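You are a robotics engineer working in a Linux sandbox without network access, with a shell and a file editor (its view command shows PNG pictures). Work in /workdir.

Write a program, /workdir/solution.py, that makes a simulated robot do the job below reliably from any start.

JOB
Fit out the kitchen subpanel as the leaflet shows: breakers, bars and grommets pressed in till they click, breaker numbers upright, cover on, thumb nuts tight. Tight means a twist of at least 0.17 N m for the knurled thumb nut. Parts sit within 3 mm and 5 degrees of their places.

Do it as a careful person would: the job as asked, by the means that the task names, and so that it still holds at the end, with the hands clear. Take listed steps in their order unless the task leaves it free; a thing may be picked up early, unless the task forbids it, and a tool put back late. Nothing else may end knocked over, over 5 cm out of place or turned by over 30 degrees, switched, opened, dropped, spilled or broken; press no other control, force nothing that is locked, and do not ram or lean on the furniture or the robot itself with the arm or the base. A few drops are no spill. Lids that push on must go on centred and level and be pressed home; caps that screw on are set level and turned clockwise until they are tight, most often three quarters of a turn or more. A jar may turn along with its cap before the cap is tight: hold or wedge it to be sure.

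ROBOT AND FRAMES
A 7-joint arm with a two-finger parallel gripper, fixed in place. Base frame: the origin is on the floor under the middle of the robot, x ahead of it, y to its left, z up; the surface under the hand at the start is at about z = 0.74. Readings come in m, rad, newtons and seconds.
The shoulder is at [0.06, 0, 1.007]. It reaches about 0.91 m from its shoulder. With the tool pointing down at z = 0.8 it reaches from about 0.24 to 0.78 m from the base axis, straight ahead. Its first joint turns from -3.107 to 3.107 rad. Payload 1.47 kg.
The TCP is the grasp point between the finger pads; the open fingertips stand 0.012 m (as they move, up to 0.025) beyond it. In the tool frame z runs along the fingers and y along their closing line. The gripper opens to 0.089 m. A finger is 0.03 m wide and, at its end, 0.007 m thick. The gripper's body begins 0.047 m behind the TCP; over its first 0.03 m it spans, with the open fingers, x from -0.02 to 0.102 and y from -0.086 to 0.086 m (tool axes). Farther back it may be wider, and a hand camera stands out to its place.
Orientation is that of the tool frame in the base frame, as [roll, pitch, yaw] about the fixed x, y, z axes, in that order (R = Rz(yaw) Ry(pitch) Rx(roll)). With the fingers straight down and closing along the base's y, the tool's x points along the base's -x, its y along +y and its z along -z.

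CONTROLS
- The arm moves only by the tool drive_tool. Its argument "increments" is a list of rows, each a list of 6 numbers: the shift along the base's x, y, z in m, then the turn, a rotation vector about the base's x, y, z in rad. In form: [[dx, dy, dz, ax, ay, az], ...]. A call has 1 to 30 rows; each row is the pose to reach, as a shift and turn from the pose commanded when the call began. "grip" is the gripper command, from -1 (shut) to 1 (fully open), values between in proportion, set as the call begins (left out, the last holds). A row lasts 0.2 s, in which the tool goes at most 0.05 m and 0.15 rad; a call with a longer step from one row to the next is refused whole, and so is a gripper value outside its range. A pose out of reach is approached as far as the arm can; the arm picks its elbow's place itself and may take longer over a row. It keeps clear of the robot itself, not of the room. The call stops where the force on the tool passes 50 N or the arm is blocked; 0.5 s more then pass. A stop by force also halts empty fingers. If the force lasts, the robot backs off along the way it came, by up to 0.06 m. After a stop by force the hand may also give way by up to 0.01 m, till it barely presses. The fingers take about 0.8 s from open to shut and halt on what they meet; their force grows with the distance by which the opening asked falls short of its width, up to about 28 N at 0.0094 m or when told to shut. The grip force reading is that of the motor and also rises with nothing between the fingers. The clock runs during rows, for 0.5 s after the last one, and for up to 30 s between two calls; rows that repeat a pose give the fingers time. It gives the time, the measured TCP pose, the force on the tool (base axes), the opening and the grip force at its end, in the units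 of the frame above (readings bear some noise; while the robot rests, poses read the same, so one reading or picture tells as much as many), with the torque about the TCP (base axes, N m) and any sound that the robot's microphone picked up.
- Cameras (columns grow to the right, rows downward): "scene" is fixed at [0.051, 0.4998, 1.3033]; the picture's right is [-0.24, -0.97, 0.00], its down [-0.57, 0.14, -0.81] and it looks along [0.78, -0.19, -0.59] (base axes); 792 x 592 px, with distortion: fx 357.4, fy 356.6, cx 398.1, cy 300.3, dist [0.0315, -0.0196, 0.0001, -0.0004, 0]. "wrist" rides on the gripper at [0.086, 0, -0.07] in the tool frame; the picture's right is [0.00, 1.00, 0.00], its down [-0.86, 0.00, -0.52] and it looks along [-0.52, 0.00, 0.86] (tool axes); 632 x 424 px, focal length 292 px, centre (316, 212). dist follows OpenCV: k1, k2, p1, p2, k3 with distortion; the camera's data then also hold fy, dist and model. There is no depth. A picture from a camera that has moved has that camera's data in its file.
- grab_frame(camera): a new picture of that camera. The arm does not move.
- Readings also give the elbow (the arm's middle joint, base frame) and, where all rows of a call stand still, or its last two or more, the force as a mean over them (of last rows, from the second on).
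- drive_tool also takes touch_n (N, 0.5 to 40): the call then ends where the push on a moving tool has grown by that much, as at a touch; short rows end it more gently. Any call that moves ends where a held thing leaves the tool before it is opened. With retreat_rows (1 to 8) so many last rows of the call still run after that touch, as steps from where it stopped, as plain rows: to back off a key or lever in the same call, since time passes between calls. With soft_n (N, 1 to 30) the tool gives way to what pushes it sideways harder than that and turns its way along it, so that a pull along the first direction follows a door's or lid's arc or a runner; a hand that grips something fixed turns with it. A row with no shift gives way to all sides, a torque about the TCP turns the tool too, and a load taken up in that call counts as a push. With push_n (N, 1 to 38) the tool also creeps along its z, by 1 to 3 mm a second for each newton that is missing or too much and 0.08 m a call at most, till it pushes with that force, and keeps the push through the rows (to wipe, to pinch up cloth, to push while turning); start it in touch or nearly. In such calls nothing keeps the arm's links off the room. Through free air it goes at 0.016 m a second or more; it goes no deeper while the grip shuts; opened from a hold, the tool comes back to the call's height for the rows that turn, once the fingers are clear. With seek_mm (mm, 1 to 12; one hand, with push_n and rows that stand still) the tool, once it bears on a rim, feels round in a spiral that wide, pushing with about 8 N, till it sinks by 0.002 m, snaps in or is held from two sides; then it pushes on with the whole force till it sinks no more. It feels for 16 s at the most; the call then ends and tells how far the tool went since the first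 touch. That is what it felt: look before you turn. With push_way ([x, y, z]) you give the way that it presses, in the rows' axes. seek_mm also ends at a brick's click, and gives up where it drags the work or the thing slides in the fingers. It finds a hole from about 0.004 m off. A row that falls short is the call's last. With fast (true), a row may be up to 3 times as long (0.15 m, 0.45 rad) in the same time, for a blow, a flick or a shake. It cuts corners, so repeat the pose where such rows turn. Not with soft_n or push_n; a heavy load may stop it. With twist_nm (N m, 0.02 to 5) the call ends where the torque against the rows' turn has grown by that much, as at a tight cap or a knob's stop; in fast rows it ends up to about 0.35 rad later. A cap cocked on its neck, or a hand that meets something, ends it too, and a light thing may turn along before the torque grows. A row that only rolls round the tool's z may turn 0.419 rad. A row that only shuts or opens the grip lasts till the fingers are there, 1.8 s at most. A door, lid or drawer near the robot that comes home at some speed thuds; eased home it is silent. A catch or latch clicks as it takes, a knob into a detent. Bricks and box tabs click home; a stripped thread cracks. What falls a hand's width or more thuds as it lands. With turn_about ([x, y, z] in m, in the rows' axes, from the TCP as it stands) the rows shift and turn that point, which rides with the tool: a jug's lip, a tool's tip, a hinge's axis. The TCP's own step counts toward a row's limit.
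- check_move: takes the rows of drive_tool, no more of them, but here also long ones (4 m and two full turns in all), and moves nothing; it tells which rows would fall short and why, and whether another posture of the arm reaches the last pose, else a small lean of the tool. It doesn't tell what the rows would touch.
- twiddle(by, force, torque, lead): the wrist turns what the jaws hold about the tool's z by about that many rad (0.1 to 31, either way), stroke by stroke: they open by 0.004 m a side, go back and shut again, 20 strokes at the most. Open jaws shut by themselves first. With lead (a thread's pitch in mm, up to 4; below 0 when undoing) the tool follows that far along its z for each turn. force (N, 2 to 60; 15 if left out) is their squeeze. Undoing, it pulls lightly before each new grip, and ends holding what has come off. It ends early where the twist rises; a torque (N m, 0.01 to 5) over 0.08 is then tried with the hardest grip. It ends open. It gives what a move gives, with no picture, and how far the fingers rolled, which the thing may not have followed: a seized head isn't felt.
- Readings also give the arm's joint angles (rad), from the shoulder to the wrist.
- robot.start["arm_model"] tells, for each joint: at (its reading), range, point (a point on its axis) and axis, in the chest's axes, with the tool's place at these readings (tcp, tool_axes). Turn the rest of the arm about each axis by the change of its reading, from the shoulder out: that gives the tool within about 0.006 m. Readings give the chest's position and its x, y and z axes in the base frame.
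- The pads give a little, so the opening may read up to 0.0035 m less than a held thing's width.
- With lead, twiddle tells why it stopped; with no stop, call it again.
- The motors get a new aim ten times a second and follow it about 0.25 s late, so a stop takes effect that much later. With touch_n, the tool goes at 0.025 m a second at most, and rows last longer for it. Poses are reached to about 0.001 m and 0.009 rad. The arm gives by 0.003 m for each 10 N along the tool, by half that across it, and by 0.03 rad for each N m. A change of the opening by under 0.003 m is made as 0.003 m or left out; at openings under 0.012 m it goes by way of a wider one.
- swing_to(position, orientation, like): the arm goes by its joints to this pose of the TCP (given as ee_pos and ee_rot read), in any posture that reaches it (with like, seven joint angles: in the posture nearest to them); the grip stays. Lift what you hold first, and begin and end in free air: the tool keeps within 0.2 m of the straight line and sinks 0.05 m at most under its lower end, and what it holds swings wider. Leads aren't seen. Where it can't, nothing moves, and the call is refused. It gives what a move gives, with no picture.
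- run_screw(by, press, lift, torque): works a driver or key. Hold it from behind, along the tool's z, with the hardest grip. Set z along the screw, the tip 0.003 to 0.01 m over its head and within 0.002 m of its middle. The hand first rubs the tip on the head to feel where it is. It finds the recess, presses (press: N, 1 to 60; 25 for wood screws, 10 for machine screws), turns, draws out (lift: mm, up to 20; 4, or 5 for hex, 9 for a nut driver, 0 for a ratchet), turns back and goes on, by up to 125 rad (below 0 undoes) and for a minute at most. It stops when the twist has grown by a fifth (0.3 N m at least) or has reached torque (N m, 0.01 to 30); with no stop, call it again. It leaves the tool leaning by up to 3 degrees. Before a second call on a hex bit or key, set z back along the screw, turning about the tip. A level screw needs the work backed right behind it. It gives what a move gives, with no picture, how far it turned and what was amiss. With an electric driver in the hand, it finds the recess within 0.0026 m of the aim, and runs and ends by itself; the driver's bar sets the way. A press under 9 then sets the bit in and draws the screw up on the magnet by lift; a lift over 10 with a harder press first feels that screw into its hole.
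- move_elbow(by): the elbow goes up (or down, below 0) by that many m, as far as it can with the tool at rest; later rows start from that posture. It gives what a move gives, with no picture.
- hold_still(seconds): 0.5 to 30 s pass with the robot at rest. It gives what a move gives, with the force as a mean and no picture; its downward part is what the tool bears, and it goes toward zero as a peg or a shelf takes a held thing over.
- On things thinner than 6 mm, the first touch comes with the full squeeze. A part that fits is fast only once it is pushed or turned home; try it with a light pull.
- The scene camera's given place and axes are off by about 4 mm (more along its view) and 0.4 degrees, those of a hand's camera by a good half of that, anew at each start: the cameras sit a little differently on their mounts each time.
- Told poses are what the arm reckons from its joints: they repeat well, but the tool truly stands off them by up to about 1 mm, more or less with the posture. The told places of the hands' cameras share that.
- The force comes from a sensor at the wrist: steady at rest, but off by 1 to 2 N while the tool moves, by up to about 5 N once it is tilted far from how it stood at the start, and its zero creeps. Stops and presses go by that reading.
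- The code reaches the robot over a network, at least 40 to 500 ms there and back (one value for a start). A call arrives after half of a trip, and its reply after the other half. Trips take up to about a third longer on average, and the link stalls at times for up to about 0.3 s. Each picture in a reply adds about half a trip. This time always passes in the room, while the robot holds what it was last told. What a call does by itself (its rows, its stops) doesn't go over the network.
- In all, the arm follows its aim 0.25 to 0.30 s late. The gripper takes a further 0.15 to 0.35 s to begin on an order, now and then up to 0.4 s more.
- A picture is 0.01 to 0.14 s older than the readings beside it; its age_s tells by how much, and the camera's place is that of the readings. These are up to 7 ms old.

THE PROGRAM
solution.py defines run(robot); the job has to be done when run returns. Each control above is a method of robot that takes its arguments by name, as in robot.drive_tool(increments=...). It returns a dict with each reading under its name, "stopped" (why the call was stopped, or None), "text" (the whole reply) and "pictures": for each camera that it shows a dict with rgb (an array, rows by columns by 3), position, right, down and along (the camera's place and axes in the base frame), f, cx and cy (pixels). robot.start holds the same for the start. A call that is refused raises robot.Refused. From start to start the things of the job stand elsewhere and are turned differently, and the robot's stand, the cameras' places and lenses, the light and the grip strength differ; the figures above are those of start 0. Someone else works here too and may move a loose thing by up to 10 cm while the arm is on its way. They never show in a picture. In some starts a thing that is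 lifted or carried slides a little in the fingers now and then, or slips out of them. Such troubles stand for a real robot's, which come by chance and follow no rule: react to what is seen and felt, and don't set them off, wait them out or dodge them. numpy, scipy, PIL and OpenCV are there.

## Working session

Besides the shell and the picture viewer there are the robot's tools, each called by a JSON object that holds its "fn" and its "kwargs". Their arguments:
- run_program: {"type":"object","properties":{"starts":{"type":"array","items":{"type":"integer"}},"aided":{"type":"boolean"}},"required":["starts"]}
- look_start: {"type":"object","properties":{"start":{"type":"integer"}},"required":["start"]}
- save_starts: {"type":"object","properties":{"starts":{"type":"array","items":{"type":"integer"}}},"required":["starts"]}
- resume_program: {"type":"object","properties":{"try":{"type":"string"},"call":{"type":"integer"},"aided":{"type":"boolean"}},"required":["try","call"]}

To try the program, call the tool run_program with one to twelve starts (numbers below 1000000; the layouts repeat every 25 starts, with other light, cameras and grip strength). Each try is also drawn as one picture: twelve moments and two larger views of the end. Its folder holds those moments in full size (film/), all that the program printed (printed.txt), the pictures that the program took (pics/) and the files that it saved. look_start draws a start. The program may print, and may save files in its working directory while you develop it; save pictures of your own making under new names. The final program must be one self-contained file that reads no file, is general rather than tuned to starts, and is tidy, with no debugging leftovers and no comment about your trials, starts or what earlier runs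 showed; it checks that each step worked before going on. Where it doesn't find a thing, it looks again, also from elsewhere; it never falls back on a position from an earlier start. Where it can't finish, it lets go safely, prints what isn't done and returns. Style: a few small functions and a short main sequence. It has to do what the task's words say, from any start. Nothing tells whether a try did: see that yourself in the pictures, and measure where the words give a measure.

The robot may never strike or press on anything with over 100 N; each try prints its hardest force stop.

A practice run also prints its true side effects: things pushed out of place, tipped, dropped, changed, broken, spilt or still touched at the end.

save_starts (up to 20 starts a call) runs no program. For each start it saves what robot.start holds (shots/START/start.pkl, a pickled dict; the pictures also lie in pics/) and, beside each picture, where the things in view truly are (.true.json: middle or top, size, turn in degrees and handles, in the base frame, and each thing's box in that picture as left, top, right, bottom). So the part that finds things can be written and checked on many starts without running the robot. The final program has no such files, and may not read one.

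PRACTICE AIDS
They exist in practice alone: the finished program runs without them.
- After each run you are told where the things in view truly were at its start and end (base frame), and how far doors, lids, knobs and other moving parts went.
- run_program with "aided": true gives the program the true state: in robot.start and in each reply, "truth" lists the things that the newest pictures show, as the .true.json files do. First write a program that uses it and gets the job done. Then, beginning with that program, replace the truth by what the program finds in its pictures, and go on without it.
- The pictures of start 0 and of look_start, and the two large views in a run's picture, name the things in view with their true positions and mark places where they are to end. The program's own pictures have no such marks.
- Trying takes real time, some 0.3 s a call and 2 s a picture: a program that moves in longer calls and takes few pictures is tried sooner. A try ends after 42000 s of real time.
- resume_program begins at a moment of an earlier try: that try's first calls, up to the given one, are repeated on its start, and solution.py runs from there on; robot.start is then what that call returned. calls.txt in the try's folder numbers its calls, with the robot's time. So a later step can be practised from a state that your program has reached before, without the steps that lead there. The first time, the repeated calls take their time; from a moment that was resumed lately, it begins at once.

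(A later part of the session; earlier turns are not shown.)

View /workdir/v/a.png

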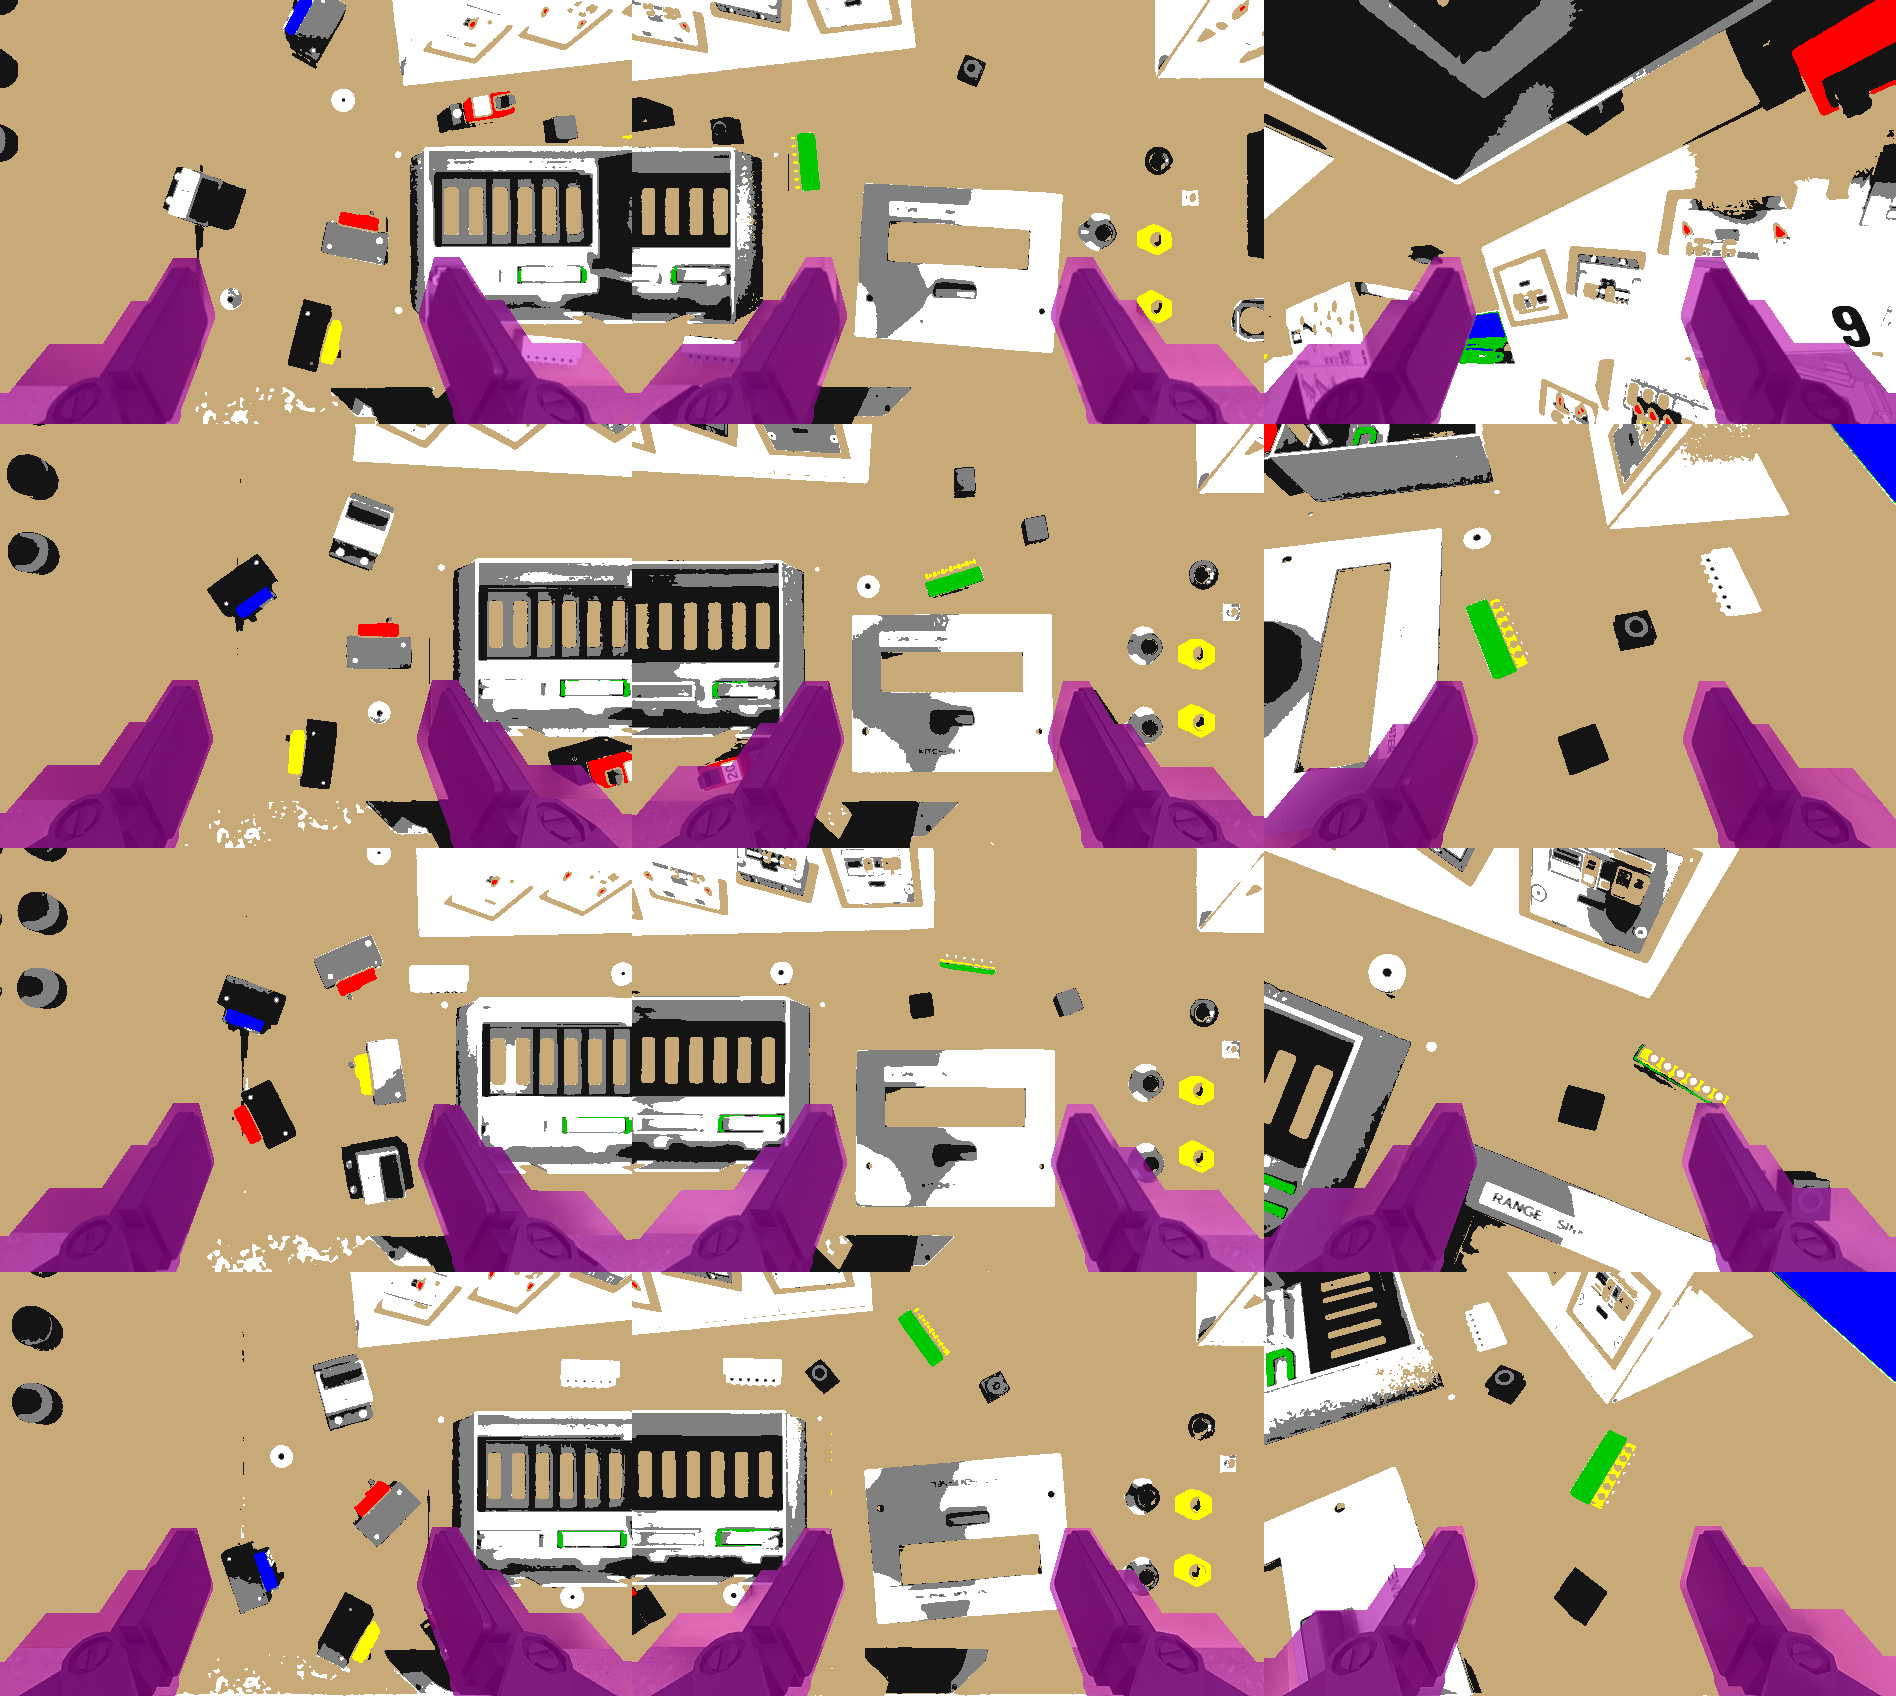

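```bash
cd /workdir && ls -la && cat p1_models.py
```

```text
total 124
drwxr-xr-x  7 agent agent  4096 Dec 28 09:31 .
drwxr-xr-x 22 root  root   4096 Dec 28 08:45 ..
-rw-r--r--  1 agent agent  4248 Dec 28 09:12 base.py
-rw-r--r--  1 agent agent   835 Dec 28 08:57 cam.py
-rw-r--r--  1 agent agent  1424 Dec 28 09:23 fb.py
-rw-r--r--  1 agent agent  1817 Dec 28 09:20 m1.py
-rw-r--r--  1 agent agent   809 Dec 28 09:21 m2.py
-rw-r--r--  1 agent agent  1274 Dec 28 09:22 m3.py
-rw-r--r--  1 agent agent  1112 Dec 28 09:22 m4.py
-rw-r--r--  1 agent agent  5065 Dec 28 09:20 meas.py
-rw-r--r--  1 agent agent  6470 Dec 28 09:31 p1_models.py
-rw-r--r--  1 agent agent 11491 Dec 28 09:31 p2_vision.py
drwxr-xr-x  2 agent agent  4096 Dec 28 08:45 pics
drwxr-xr-x 11 agent agent  4096 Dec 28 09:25 runs
drwxr-xr-x 30 agent agent  4096 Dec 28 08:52 shots
-rw-r--r--  1 agent agent  8248 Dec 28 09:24 solution.py
drwxr-xr-x  3 agent agent  4096 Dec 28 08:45 start0
-rw-r--r--  1 agent agent   807 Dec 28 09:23 t1.py
-rw-r--r--  1 agent agent   709 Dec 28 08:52 tab.py
-rw-r--r--  1 agent agent  1225 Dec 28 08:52 tab2.py
-rw-r--r--  1 agent agent   921 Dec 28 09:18 tri.py
-rw-r--r--  1 agent agent   921 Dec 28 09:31 tv.py
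drwxr-xr-x  2 agent agent  4096 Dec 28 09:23 v
"""Fits out the kitchen subpanel: breakers, bars, grommets, cover and thumb nuts.

Every thing is a few coloured blocks. The wrist camera finds it by those colours and fixes its
pose by the blocks' edges; grips and paths are tested against the same blocks.
Poses are 4 x 4 matrices. Shapes are written in mm; all else is in m, rad and N.
"""
import itertools
from dataclasses import dataclass, field

import cv2
import numpy as np
from scipy.spatial.transform import Rotation

MM = 0.001
TABLE = 0.74
X, Y, Z = np.eye(3)
CORNERS = np.array(list(itertools.product((0, 1), repeat=3)))
WOOD, DARK, PALE, GREY, RED, BLUE, YELLOW, GREEN = range(8)


class Trouble(Exception):
    """A step did not work."""


# ---------------------------------------------------------------- poses

def pose(position=(0, 0, 0), turn=(0, 0, 0)):
    """Pose from a position and a rotation vector or matrix."""
    result = np.eye(4)
    result[:3, :3] = turn if np.ndim(turn) == 2 else Rotation.from_rotvec(turn).as_matrix()
    result[:3, 3] = position
    return result


def apply(frame, points):
    return points @ np.swapaxes(frame[..., :3, :3], -1, -2) + frame[..., None, :3, 3]


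def inverse(frame):
    return np.linalg.inv(frame)


def moved(frame, shift=(0, 0, 0), turn=(0, 0, 0)):
    """The frame shifted, and turned about its own origin, in base axes."""
    return pose(frame[:3, 3] + shift, Rotation.from_rotvec(turn).as_matrix() @ frame[:3, :3])


def offset(start, goal):
    """Shift and rotation vector that take start to goal."""
    turn = Rotation.from_matrix(goal[:3, :3] @ start[:3, :3].T).as_rotvec()
    return np.r_[goal[:3, 3] - start[:3, 3], turn]


def norm(vectors):
    return np.linalg.norm(vectors, axis=-1)


def grid(*axes):
    return np.stack(np.meshgrid(*axes, indexing="ij"), -1).reshape(-1, len(axes))


# ---------------------------------------------------------------- shapes

class Shape:
    """Blocks (x0, x1, y0, y1, z0, z1, colour), of which the first `sharp` have visible edges,
    and rings (x, y, z, axis, radius). The origin is the middle of the underside."""

    def __init__(self, blocks, rings=(), sharp=None, spacing=3):
        blocks = np.array(blocks, float)
        self.blocks = np.sort(blocks[:, :6].reshape(-1, 3, 2)).transpose(0, 2, 1) * MM
        self.colours = blocks[:, 6].astype(int)
        self.corners = self.blocks[:, :1] + CORNERS * np.diff(self.blocks, axis=1)
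        self.bounds = np.array([self.blocks.min((0, 1)), self.blocks.max((0, 1))])
        self.middle = self.bounds.mean(0)
        self.size = norm(self.bounds[1] - self.bounds[0])
        edges = []
        for corners in self.corners[:sharp]:
            for a, b in itertools.combinations(corners, 2):
                count = int(norm(b - a) / (spacing * MM))
                if np.count_nonzero(b - a) == 1:
                    edges += [(a + (b - a) * (i + 0.5) / count, b - a) for i in range(count)]
        self.straight = len(edges)
        for *centre, axis, radius in rings:
            u, v = np.roll(np.eye(3), -axis, 0)[1:] * radius * MM
            for a in np.linspace(0, 2 * np.pi, int(8 + 2.5 * radius), endpoint=False):
                edges.append((np.array(centre) * MM + u * np.cos(a) + v * np.sin(a),
                              v * np.cos(a) - u * np.sin(a)))
        self.edges, self.tangents = np.array(edges).reshape(-1, 2, 3).transpose(1, 0, 2)

    def resting(self, up, place, yaw):
        """Pose on a level surface, with the axis `up` upward and the middle over `place`."""
        side = np.roll(np.abs(up), 1)
        frame = pose(turn=Z * yaw) @ pose(turn=np.array([side, np.cross(up, side), up]))
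        frame[:3, 3] = place - frame[:3, :3] @ self.middle
        frame[2, 3] = place[2] - (self.bounds @ up).min()
        return frame


def breaker_shape(colour, half):
    toggle = 5 if half < 20 else half - 2
    return Shape([(-half, half, -37.5, 37.5, 0, 38, DARK), (-half, half, -22.5, 22.5, 38, 53, colour),
                  (1 - half, half - 1, -21, -3, 53, 53.2, PALE), (-toggle, toggle, 10, 17, 53, 62, DARK),
                  (3 - half, half - 3, 1, 20, 53, 53.1, DARK)],
                 [(x, y, z, 0, 2) for x in (-half, half) for y, z in ((28, 28), (-28, 10))], sharp=4)


def bar_shape(colour, metal):
    return Shape([(-35, 35, -7, 7, 0, 20, colour), (-33, 33, -5, 5, 20, 29, metal)],
                 [(x, y, 24.5, 1, 2) for x in range(-25, 26, 10) for y in (-5, 5)], spacing=2)


def panel_shape():
    blocks = [(x - 6.2, x + 6.2, -0.2, 50.2, 22, 22.1, WOOD) for x in range(-70, 71, 28)]
    blocks += [(-115, 115, 87, 90, 12, 61.8, GREY), (-115, 115, -90, -87, 12, 38, GREY),
               (-44, 44, -90, -87, 38, 61.8, GREY), (-115, 115, -90, 90, 12, 15, GREY),
               (-85.5, 85.5, -16, 66, 15, 22, DARK)]
    for s in (-1, 1):
        colour = GREEN if s > 0 else GREY
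        blocks += [(s * 112, s * 115, -90, 90, 12, 61.8, GREY), (s * 66, s * 115, -90, -87, 38, 61.8, GREY),
                   (s * 83.3, s * 85.5, -16, 66, 22, 30, DARK), (-85.5, 85.5, 25 + s * 39, 25 + s * 41, 22, 30, DARK)]
        for k in (-1, 1):
            blocks += [(s * 9.8, s * 86.2, k * 8.2 - 50, k * 10.2 - 50, 15, 22, colour),
                       (s * 48 + k * 36.2, s * 48 + k * 38.2, -60.2, -39.8, 15, 22, colour)]
    sharp = len(blocks)
    blocks += [(x - 0.8, x + 0.8, -14, 64, 22, 30, DARK) for x in (-28, 0, 28, 56)]
    blocks += [(x - r, x + r, -45 - r, -45 + r, 15, z, GREY) for x in (-102, 102) for r, z in ((5.5, 62), (2, 76))]
    blocks += [(-140, 140, -106, 106, 0, 12, WOOD)]
    return Shape(blocks, [(x, -45, 76.6, 2, 2.3) for x in (-102, 102)], sharp, spacing=6)


PANEL = panel_shape()
GROMMET = Shape([(-15, 15, -8.2, -2.7, 0, 28, DARK), (-15, 15, 2.7, 8.2, 0, 28, DARK),
                 (-9.8, 9.8, -2.7, 2.7, 4, 28, DARK)],
                [(0, y, 15.7, 1, r) for y in (-8.4, 8.4) for r in (6, 9)], spacing=1.5)
NUT = Shape([(-x, x, -y, y, 0, 16, GREY) for x, y in ((12, 3), (10.5, 6.5), (6.5, 10.5), (3, 12))],
            [(0, 0, z, 2, r) for z in (0, 16) for r in (3.2, 12.4)], sharp=0)
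COVER = Shape([(-118, 118, -93, 1, 0, 2, PALE), (-118, 118, 49, 93, 0, 2, PALE),
               (-118, -84.5, 1, 49, 0, 2, PALE), (84.5, 118, 1, 49, 0, 2, PALE),
               (-25, 25, -29, -19, 2, 24, DARK), (-85, 85, 55, 71, 2, 2.1, PALE)],
              [(x, -45, 2, 2, 4) for x in (-102, 102)], spacing=6)
LEAFLET = Shape([(-210, 210, -1, 1, 0, 282, GREY)], spacing=8)
```

```bash
cd /workdir && cat p2_vision.py && cat base.py && cat tv.py
```

```text
# ---------------------------------------------------------------- seeing

def reach_of_tips(opening):
    """How far the fingertips stand beyond the TCP."""
    return np.sqrt(0.055 ** 2 - (opening / 2 - 0.009) ** 2) - 0.0299


def hand_shape(opening):
    tip, pad = reach_of_tips(opening) / MM, opening / 2 / MM
    steps = ((7, 0, 20, 15), (12, 20, 36, 15), (24, 36, 48, 17), (42, 48, 78, 17))
    blocks = [(-x, x, s * pad, s * (pad + y), tip - a, tip - b, DARK) for s in (-1, 1) for y, a, b, x in steps]
    blocks += [(-24, 24, -55, 55, -47, -100, PALE), (-38, 38, -50, 50, -100, -150, PALE),
               (-53, -30, -38, 38, -78, -120, DARK), (75, 103, -22, 22, -62, -85, DARK),
               (85, 114, -22, 22, -78, -100, DARK)]
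    return Shape(blocks, sharp=0)


def cast(shape, frame, eye, rays):
    """Multiples of the rays at which they meet the shape, and a code for the face met."""
    eye, rays = apply(inverse(frame), eye[None]), rays @ frame[:3, :3] + 1e-12
    a, b = (shape.blocks.transpose(1, 0, 2)[:, None] - eye) / rays[:, None]
    enter = np.minimum(a, b)
    depth = enter.max(2)
    depth[(depth > np.maximum(a, b).min(2)) | (depth < 0)] = 1e3
    each, block = np.arange(len(rays)), depth.argmin(1)
    return depth[each, block], 3 * shape.colours[block] + enter[each, block].argmax(1)


def ramp(values, low, high):
    return np.clip((values - low) / (high - low), 0, 1)


def colour_maps(rgb):
    """For each colour class, how well each pixel fits it (-1 to 1), with the wood as a reference."""
    log = np.log(cv2.GaussianBlur(rgb, (0, 0), 0.7) + 12)
    light, red, blue = log[..., 1], log[..., 0] - log[..., 1], log[..., 2] - log[..., 1]
    wood = (red > 0.03) & (red < 0.33) & (blue < -0.17) & (blue > -0.6) & (light > 4.2)
    if wood.sum() < 500:
        wood = light >= np.median(light)
    bright = wood & (light >= np.median(light[wood]))
    light, red, blue = (channel - np.median(channel[bright]) for channel in (light, red, blue))
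    maps = np.zeros(rgb.shape[:2] + (8,), np.float32)
    maps[..., RED] = ramp(red - 0.3 * np.maximum(-blue, 0), 0.3, 0.5) * ramp(blue, -0.2, 0)
    maps[..., BLUE] = ramp(blue - red, 0.85, 1.15)
    maps[..., YELLOW] = ramp(-blue, 0.25, 0.45) * ramp(red, 0.45, 0.3)
    maps[..., GREEN] = ramp(-red, 0.33, 0.48) * ramp(blue, 0.5, 0.3)
    plain = 1 - maps.max(2)
    maps[..., GREY] = plain * np.maximum(ramp(blue - red, 0.15, 0.33), ramp(-light, 1.05, 1.35))
    maps[..., DARK] = maps[..., GREY] * ramp(-light, 0.25, 0.6)
    maps[..., PALE] = maps[..., GREY] * ramp(-light, 0.95, 0.6)
    maps[..., WOOD] = plain - maps[..., GREY]
    return 2 * maps - 1


class View:
    """A picture, with the blocks of the hand left out of it."""

    def __init__(self, picture, mount, hand=None):
        self.rgb = picture["rgb"].astype(np.float32)
        axes = np.column_stack([picture[k] for k in ("right", "down", "along")])
        self.told = pose(picture["position"], Rotation.from_matrix(axes).as_matrix())
        self.focal, self.centre = picture["f"], np.array([picture["cx"], picture["cy"]]) - 0.5
        self.mount(mount)
        self.free = np.ones(self.rgb.shape[:2], np.float32)
        if hand:
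            for corners in hand[0].corners[:8]:
                outline = cv2.convexHull(self.project(apply(hand[1], corners)).astype(np.int32))
                cv2.fillConvexPoly(self.free, outline, 0)
            self.free = cv2.erode(self.free, np.ones((7, 7)))
        self.maps = colour_maps(self.rgb) * self.free[..., None]

    def mount(self, correction):
        self.camera = self.told @ correction
        self.eye = self.camera[:3, 3]

    def project(self, points):
        local = (points - self.eye) @ self.camera[:3, :3]
        pixels = local[..., :2] / np.maximum(local[..., 2:], 0.005) * self.focal + self.centre
        return np.clip(pixels, -3000, 3000).astype(np.float32)

    def rays(self, pixels):
        return np.c_[(pixels - self.centre) / self.focal, np.ones(len(pixels))] @ self.camera[:3, :3].T

    def onto(self, points, height):
        """Where the lines of sight through the points meet a level plane."""
        rays = points - self.eye
        return self.eye + rays * (height - self.eye[2]) / np.minimum(rays[..., 2:], -0.01)

    def shown(self, points, others):
        """Which of the points are in the picture and not hidden."""
        result = sample(self.free, self.project(points)[None])[0] > 0.99
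        for shape, frame in others:
            result &= cast(shape, frame, self.eye, points - self.eye)[0] > 0.99
        return result

    def from_above(self, centre, cells, step, others):
        """The colour maps on a level square; zero where that is hidden."""
        axis = (np.arange(cells) - (cells - 1) / 2) * step
        points = centre + grid(axis, axis, [0])
        pixels = self.project(points).reshape(cells, cells, 2)
        maps = np.dstack([sample(self.maps[..., :4], pixels), sample(self.maps[..., 4:], pixels)])
        return maps * self.shown(points, others).reshape(cells, cells, 1)


def sample(image, pixels):
    return cv2.remap(image, pixels[..., 0], pixels[..., 1], cv2.INTER_LINEAR)


def stencil(view, shape, frame, centre, cells, step):
    """Weights of the colours that the thing, with bare wood round it, would show from above."""
    corners = apply(frame, shape.corners)
    outlines = (view.onto(corners, centre[2]) - centre)[..., 1::-1] / step + (cells - 1) / 2
    labels = np.full((cells, cells), 255, np.uint8)
    order = corners[..., 2].max(1) + 0.01 * -norm(corners.mean(1) - view.eye)
    for k in np.argsort(order):
        hull = cv2.convexHull((outlines[k] * 16).astype(np.int32))
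        cv2.fillConvexPoly(labels, hull, int(shape.colours[k]), shift=4)
    near = cv2.dilate(np.uint8(labels < 255), np.ones((5, 5))) > 0
    weights = np.float32(labels[..., None] == np.arange(8))
    weights[..., WOOD] += near & (labels == 255)
    weights /= np.sqrt(weights.sum((0, 1)) + 30)
    return weights / weights.sum()


def match(view, shape, frames, radius, others):
    """Slides each pose over the picture by up to radius: (score, pose), the best first."""
    step = max(shape.size / 45, 1.3 * MM)
    corners = np.array([apply(frame, shape.corners) for frame in frames]).reshape(-1, 3)
    centre = (corners.min(0) + corners.max(0)) / 2
    span = min(np.abs(view.onto(corners, centre[2]) - centre).max(), 1.5 * shape.size)
    cells, slack = 2 * int(span / step) + 7, int(radius / step)
    maps = view.from_above(centre, cells + 2 * slack, step, others)
    colours = sorted({WOOD, *shape.colours})
    maps, found = np.ascontiguousarray(maps[..., colours[:4]]), []
    for frame in frames:
        weights = np.ascontiguousarray(stencil(view, shape, frame, centre, cells, step)[..., colours[:4]])
        _, score, _, (j, i) = cv2.minMaxLoc(cv2.matchTemplate(maps, weights, cv2.TM_CCORR))
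        found.append((score, moved(frame, np.array([i - slack, j - slack, 0]) * step)))
    return sorted(found, key=lambda item: -item[0])


def visible_edges(view, shape, frame, others):
    """Points on the edges that should show, their pixels and the edges' normals in the picture."""
    points = apply(frame, shape.edges)
    pixels = view.project(points)
    along = view.project(apply(frame, shape.edges + 0.01 * shape.tangents)) - pixels
    normals = along[:, ::-1] * [-1, 1] / (norm(along)[:, None] + 1e-9)
    depth = (points - view.eye) @ view.camera[:3, 2]
    (a, face_a), (b, face_b) = (cast(shape, frame, view.eye, view.rays(pixels + s * normals)) for s in (-0.3, 0.3))
    differ = (face_a != face_b) | (np.abs(a - b) > 4 * MM)
    differ[shape.straight:] = True
    keep = differ & (np.minimum(a, b) > depth - 1.2 * MM) & view.shown(points, others)
    keep &= (np.abs(pixels - view.centre) < view.centre - 4).all(1)
    return points[keep], pixels[keep], normals[keep]


def contrast(view, pixels, normals, radius):
    """Steps across each edge, in pixels, and the picture's gradient and relative contrast there."""
    steps = np.arange(-radius - 0.5, radius + 0.6, 0.25)
    line = pixels[:, None] + steps[:, None] * normals[:, None]
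    along = normals[:, None, ::-1] * [-1, 1]
    values = sum(cv2.remap(view.rgb, np.float32(line + s * along), None, cv2.INTER_CUBIC,
                           borderMode=cv2.BORDER_REPLICATE) for s in (-1.2, 0, 1.2)) / 3
    slope = norm(values[:, 4:] - values[:, :-4])
    strength = slope / (values[:, 2:-2].mean(2) + 40)
    return steps[2:-2], slope, strength ** 2 / (strength ** 2 + 0.09 ** 2)


def edge_rates(view, points, normals, pivot):
    """Pixels by which each edge moves along its normal with a shift, and a turn about the pivot."""
    local = (points - view.eye) @ view.camera[:3, :3]
    rates = np.c_[normals, -(normals * local[:, :2]).sum(1) / local[:, 2]] * view.focal / local[:, 2:]
    rates = rates @ view.camera[:3, :3].T
    return np.c_[rates, np.cross(points - pivot, rates)]


def edge_errors(view, pixels, normals, radius):
    """Distance to the nearest clear edge in the picture, and a weight for it."""
    steps, slope, strength = contrast(view, pixels, normals, radius + 0.5)
    peaks = (slope[:, 1:-1] > slope[:, :-2]) & (slope[:, 1:-1] >= slope[:, 2:])
    merit = peaks * strength[:, 1:-1] / (1 + (2 * steps[1:-1] / radius) ** 2)
    each, k = np.arange(len(pixels)), merit.argmax(1) + 1
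    before, at, after = slope[each, k - 1], slope[each, k], slope[each, k + 1]
    errors = steps[k] + np.clip(0.125 * (after - before) / np.maximum(2 * at - before - after, 1e-6), -0.2, 0.2)
    return errors, merit.max(1)


def fit(view, shape, frame, freedom, others=()):
    """Lays the shape's edges on the picture's. The columns of freedom are the shifts and turns
    (about its middle) by which the pose may be off. Gives the share of edges met, and the pose."""
    random = np.random.default_rng(0)
    gone = np.zeros(freedom.shape[1])
    centred = pose(shape.middle)
    start, result = frame @ centred, frame
    for stage in range(5):
        points, pixels, normals = visible_edges(view, shape, result, others)
        if len(points) < 12:
            return 0, frame
        rates = edge_rates(view, points, normals, (result @ centred)[:3, 3]) @ freedom
        if stage == 0:
            radius = int(np.clip(2.5 * np.percentile(norm(rates), 80), 2, 40))
            steps, _, strength = contrast(view, pixels, normals, radius)
            for spread in (1.2, 0.6, 0.3, 0.12):
                blur = cv2.GaussianBlur(np.float32(strength), (0, 1), max(0.25 * radius * spread, 0.1) * 1.5)
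                trials = gone + spread * random.normal(size=(700, len(gone)))
                trials[0] = gone
                index = np.clip(np.rint((trials @ rates.T - steps[0]) * 4), 0, len(steps) - 1).astype(int)
                merit = blur[np.arange(len(points)), index].mean(1) - 0.004 * (trials ** 2).sum(1)
                gone = trials[merit.argmax()]
        else:
            errors, weights = edge_errors(view, pixels, normals, 2.5 if stage < 3 else 1.5)
            weighted = rates.T * weights
            gone = gone + np.linalg.solve(weighted @ rates + np.eye(len(gone)), weighted @ errors - gone)
        change = freedom @ gone
        result = moved(start, change[:3], change[3:]) @ inverse(centred)
    return weights.mean(), result


def sliding(shift, turn):
    """Freedom of a thing that rests on a level surface."""
    return np.diag([shift, shift, 0.3 * MM, 0.001, 0.001, turn])
import numpy as np, cv2, pickle, time
from scipy.spatial.transform import Rotation as Rot
CAM_P=np.array([0.086,0,-0.07])
CAM_R=np.array([[0,1,0],[-0.8552,0,-0.5183],[-0.5183,0,0.8552]]).T
def unit(v): v=np.asarray(v,float); return v/np.linalg.norm(v)
def down(yaw,tilt=0.):
    return Rot.from_euler('z',yaw).as_matrix()@Rot.from_euler('y',tilt).as_matrix()@np.diag([-1.,1,-1])
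class Kin:
    def __init__(s,start):
        m=start['arm_model']; o=np.array(start['chest position'])
        s.q0=np.array(m['at']); s.lim=np.array(m['range']); s.pt=np.array(m['point'])+o
        s.ax=np.array(m['axis']); s.ax/=np.linalg.norm(s.ax,axis=1)[:,None]
        s.p0=np.array(start['ee_pos']); s.R0=Rot.from_euler('xyz',start['ee_rot']).as_matrix()
    def fk(s,q):
        q=np.atleast_2d(q); n=len(q); R=np.tile(np.eye(3),(n,1,1)); t=np.zeros((n,3)); P=[];A=[]
        for j in range(7):
            P.append(R@s.pt[j]+t); A.append(R@s.ax[j])
            R=R@Rot.from_rotvec(np.outer(q[:,j]-s.q0[j],s.ax[j])).as_matrix(); t=P[-1]-R@s.pt[j]
        return R@s.p0+t,R@s.R0,np.stack(P,1),np.stack(A,1)
    def ik(s,p,R,q=None,it=60):
        p=np.atleast_2d(p); R=np.reshape(R,(-1,3,3)); n=len(p)
        az=np.arctan2(p[:,1],p[:,0]-.06)
        rest=np.tile([0,0.1,0,1.4,0,1.3,0.],(n,1)); rest[:,0]=az
        if q is None:
            q=rest.copy(); y=R[:,:,1]; q[:,6]=(az-np.arctan2(-y[:,0],y[:,1]))%(2*np.pi)-np.pi
        q=np.array(np.broadcast_to(q,(n,7)))
        for k in range(it):
            pp,RR,P,A=s.fk(q)
            e=np.c_[p-pp,.3*Rot.from_matrix(R@RR.transpose(0,2,1)).as_rotvec()]
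            J=np.concatenate([np.cross(A,pp[:,None]-P),.3*A],2).transpose(0,2,1)
            pull=(rest-q)*np.array([0,0,.3,0,0,0,0])*(k<it-10)
            Ji=J.transpose(0,2,1)@np.linalg.inv(J@J.transpose(0,2,1)+4e-4*np.eye(6))
            d=pull+(Ji@(e-(J@pull[...,None])[...,0])[...,None])[...,0]
            d/=np.maximum(1,np.abs(d).max(1)/.3)[:,None]
            q=np.clip(q+d,s.lim[:,0]+.12,s.lim[:,1]-.12)
        return q,np.linalg.norm(e,axis=1)<.001
class Arm:
    def __init__(s,robot):
        s.r=robot; s.last=robot.start; s.sync(); s.k=Kin(robot.start); s.t=time.time(); s.v=True
    def sync(s):
        s.p=np.array(s.last['ee_pos']); s.R=Rot.from_euler('xyz',s.last['ee_rot']).as_matrix()
    def log(s,n):
        t=time.time(); L=s.last
        if s.v: print(n,f"rt {t-s.t:.1f} clk {L['clock']}",L['ee_pos'],'F',L['force'],'w',L['width'],L['finger_force'],np.round(L['joint angles'],2).tolist(),L['stopped'] or '',[l for l in L['text'].split('\n') if l.split(':')[0] not in L], {k:v for k,v in L.items() if k not in KN} or '')
        s.t=t
    def go(s,p,R=None,step=0.04,astep=0.14,**kw):
        p=np.array(p,float); R=s.R if R is None else R
        d=p-s.p; a=Rot.from_matrix(R@s.R.T).as_rotvec()
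        n=min(30,max(1,int(np.ceil(max(np.linalg.norm(d)/step,np.linalg.norm(a)/astep)))))
        s.last=s.r.drive_tool(increments=[list(np.r_[d,a]*(i+1)/n) for i in range(n)],**kw)
        s.p=p; s.R=R; s.log('go')
        if s.last['stopped'] or np.linalg.norm(p-s.last['ee_pos'])>.015: s.sync()
        return s.last
    def swing(s,p,R):
        q,ok=s.k.ik(p,R)
        if not ok[0]: print('no ik',p); return False
        try: s.last=s.r.swing_to(position=list(p),orientation=list(Rot.from_matrix(R).as_euler('xyz')),like=list(q[0]))
        except s.r.Refused as e: print('refused',e,np.round(q[0],2)); return False
        s.p=np.array(p); s.R=R; s.log('swing '+str(np.round(q[0],2).tolist())); return True
    def snap(s,cam='wrist'):
        r=s.r.grab_frame(camera=cam); t=time.time(); print(f'snap rt {t-s.t:.1f}'); s.t=t; return r['pictures'][cam]
    def view(s,t,yaw,tilt,dist,off=0,zs=.9):
        R=down(np.radians(yaw),np.radians(tilt)); al=R@CAM_R[:,2]; dn=R@CAM_R[:,1]
        eye=np.array(t)-dist*unit(al-off*dn); p=eye-R@CAM_P
        if s.p[2]<zs-.02: s.go([s.p[0],s.p[1],zs])
        if not s.swing([p[0],p[1],max(p[2],zs)],R): return
        if p[2]<zs: s.go(p)
        return s.snap()
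KN={'stopped', 'text', 'clock', 'ee_pos', 'ee_rot', 'force', 'moment', 'width', 'finger_force', 'joint angles', 'elbow', "joints allow a turn about the tool's z of", 'chest position', 'chest axes', 'truth', 'pictures'}
import pickle,glob,time,sys
exec(open('p1_models.py').read()+open('p2_vision.py').read())
def toolpose(r): return pose(r['ee_pos'],Rotation.from_euler('xyz',r['ee_rot']).as_matrix())
def views(s,run='008'):
    return [(t,View(p,np.eye(4),(hand_shape(r['width']),toolpose(r))),tr) for t,p,tr,r in pickle.load(open(f'runs/{run}_start{s}/data.pkl','rb'))]
PAL=np.array([[200,170,120],[20,20,20],[255,255,255],[128,128,128],[255,0,0],[0,0,255],[255,255,0],[0,200,0]])
def classes(v):
    m=v.maps.copy(); m[...,GREY]=-1; m[...,DARK]*=np.where((m[...,PALE]>0)&(m[...,DARK]>0),0,1)
    k=m.argmax(2); k[(v.maps[...,PALE]>0)&(v.maps[...,DARK]>0)]=GREY
    im=PAL[k].astype(np.uint8); im[v.free==0]=v.rgb[v.free==0]*.5+[100,0,100]; return im[:,:,::-1]
if __name__=='__main__':
    o=[]
    for s in (1,3,6,10):
        V=views(s); o.append(np.hstack([classes(V[i][1]) for i in (2,0,5)]))
    cv2.imwrite('v/a.png',np.vstack(o))
```

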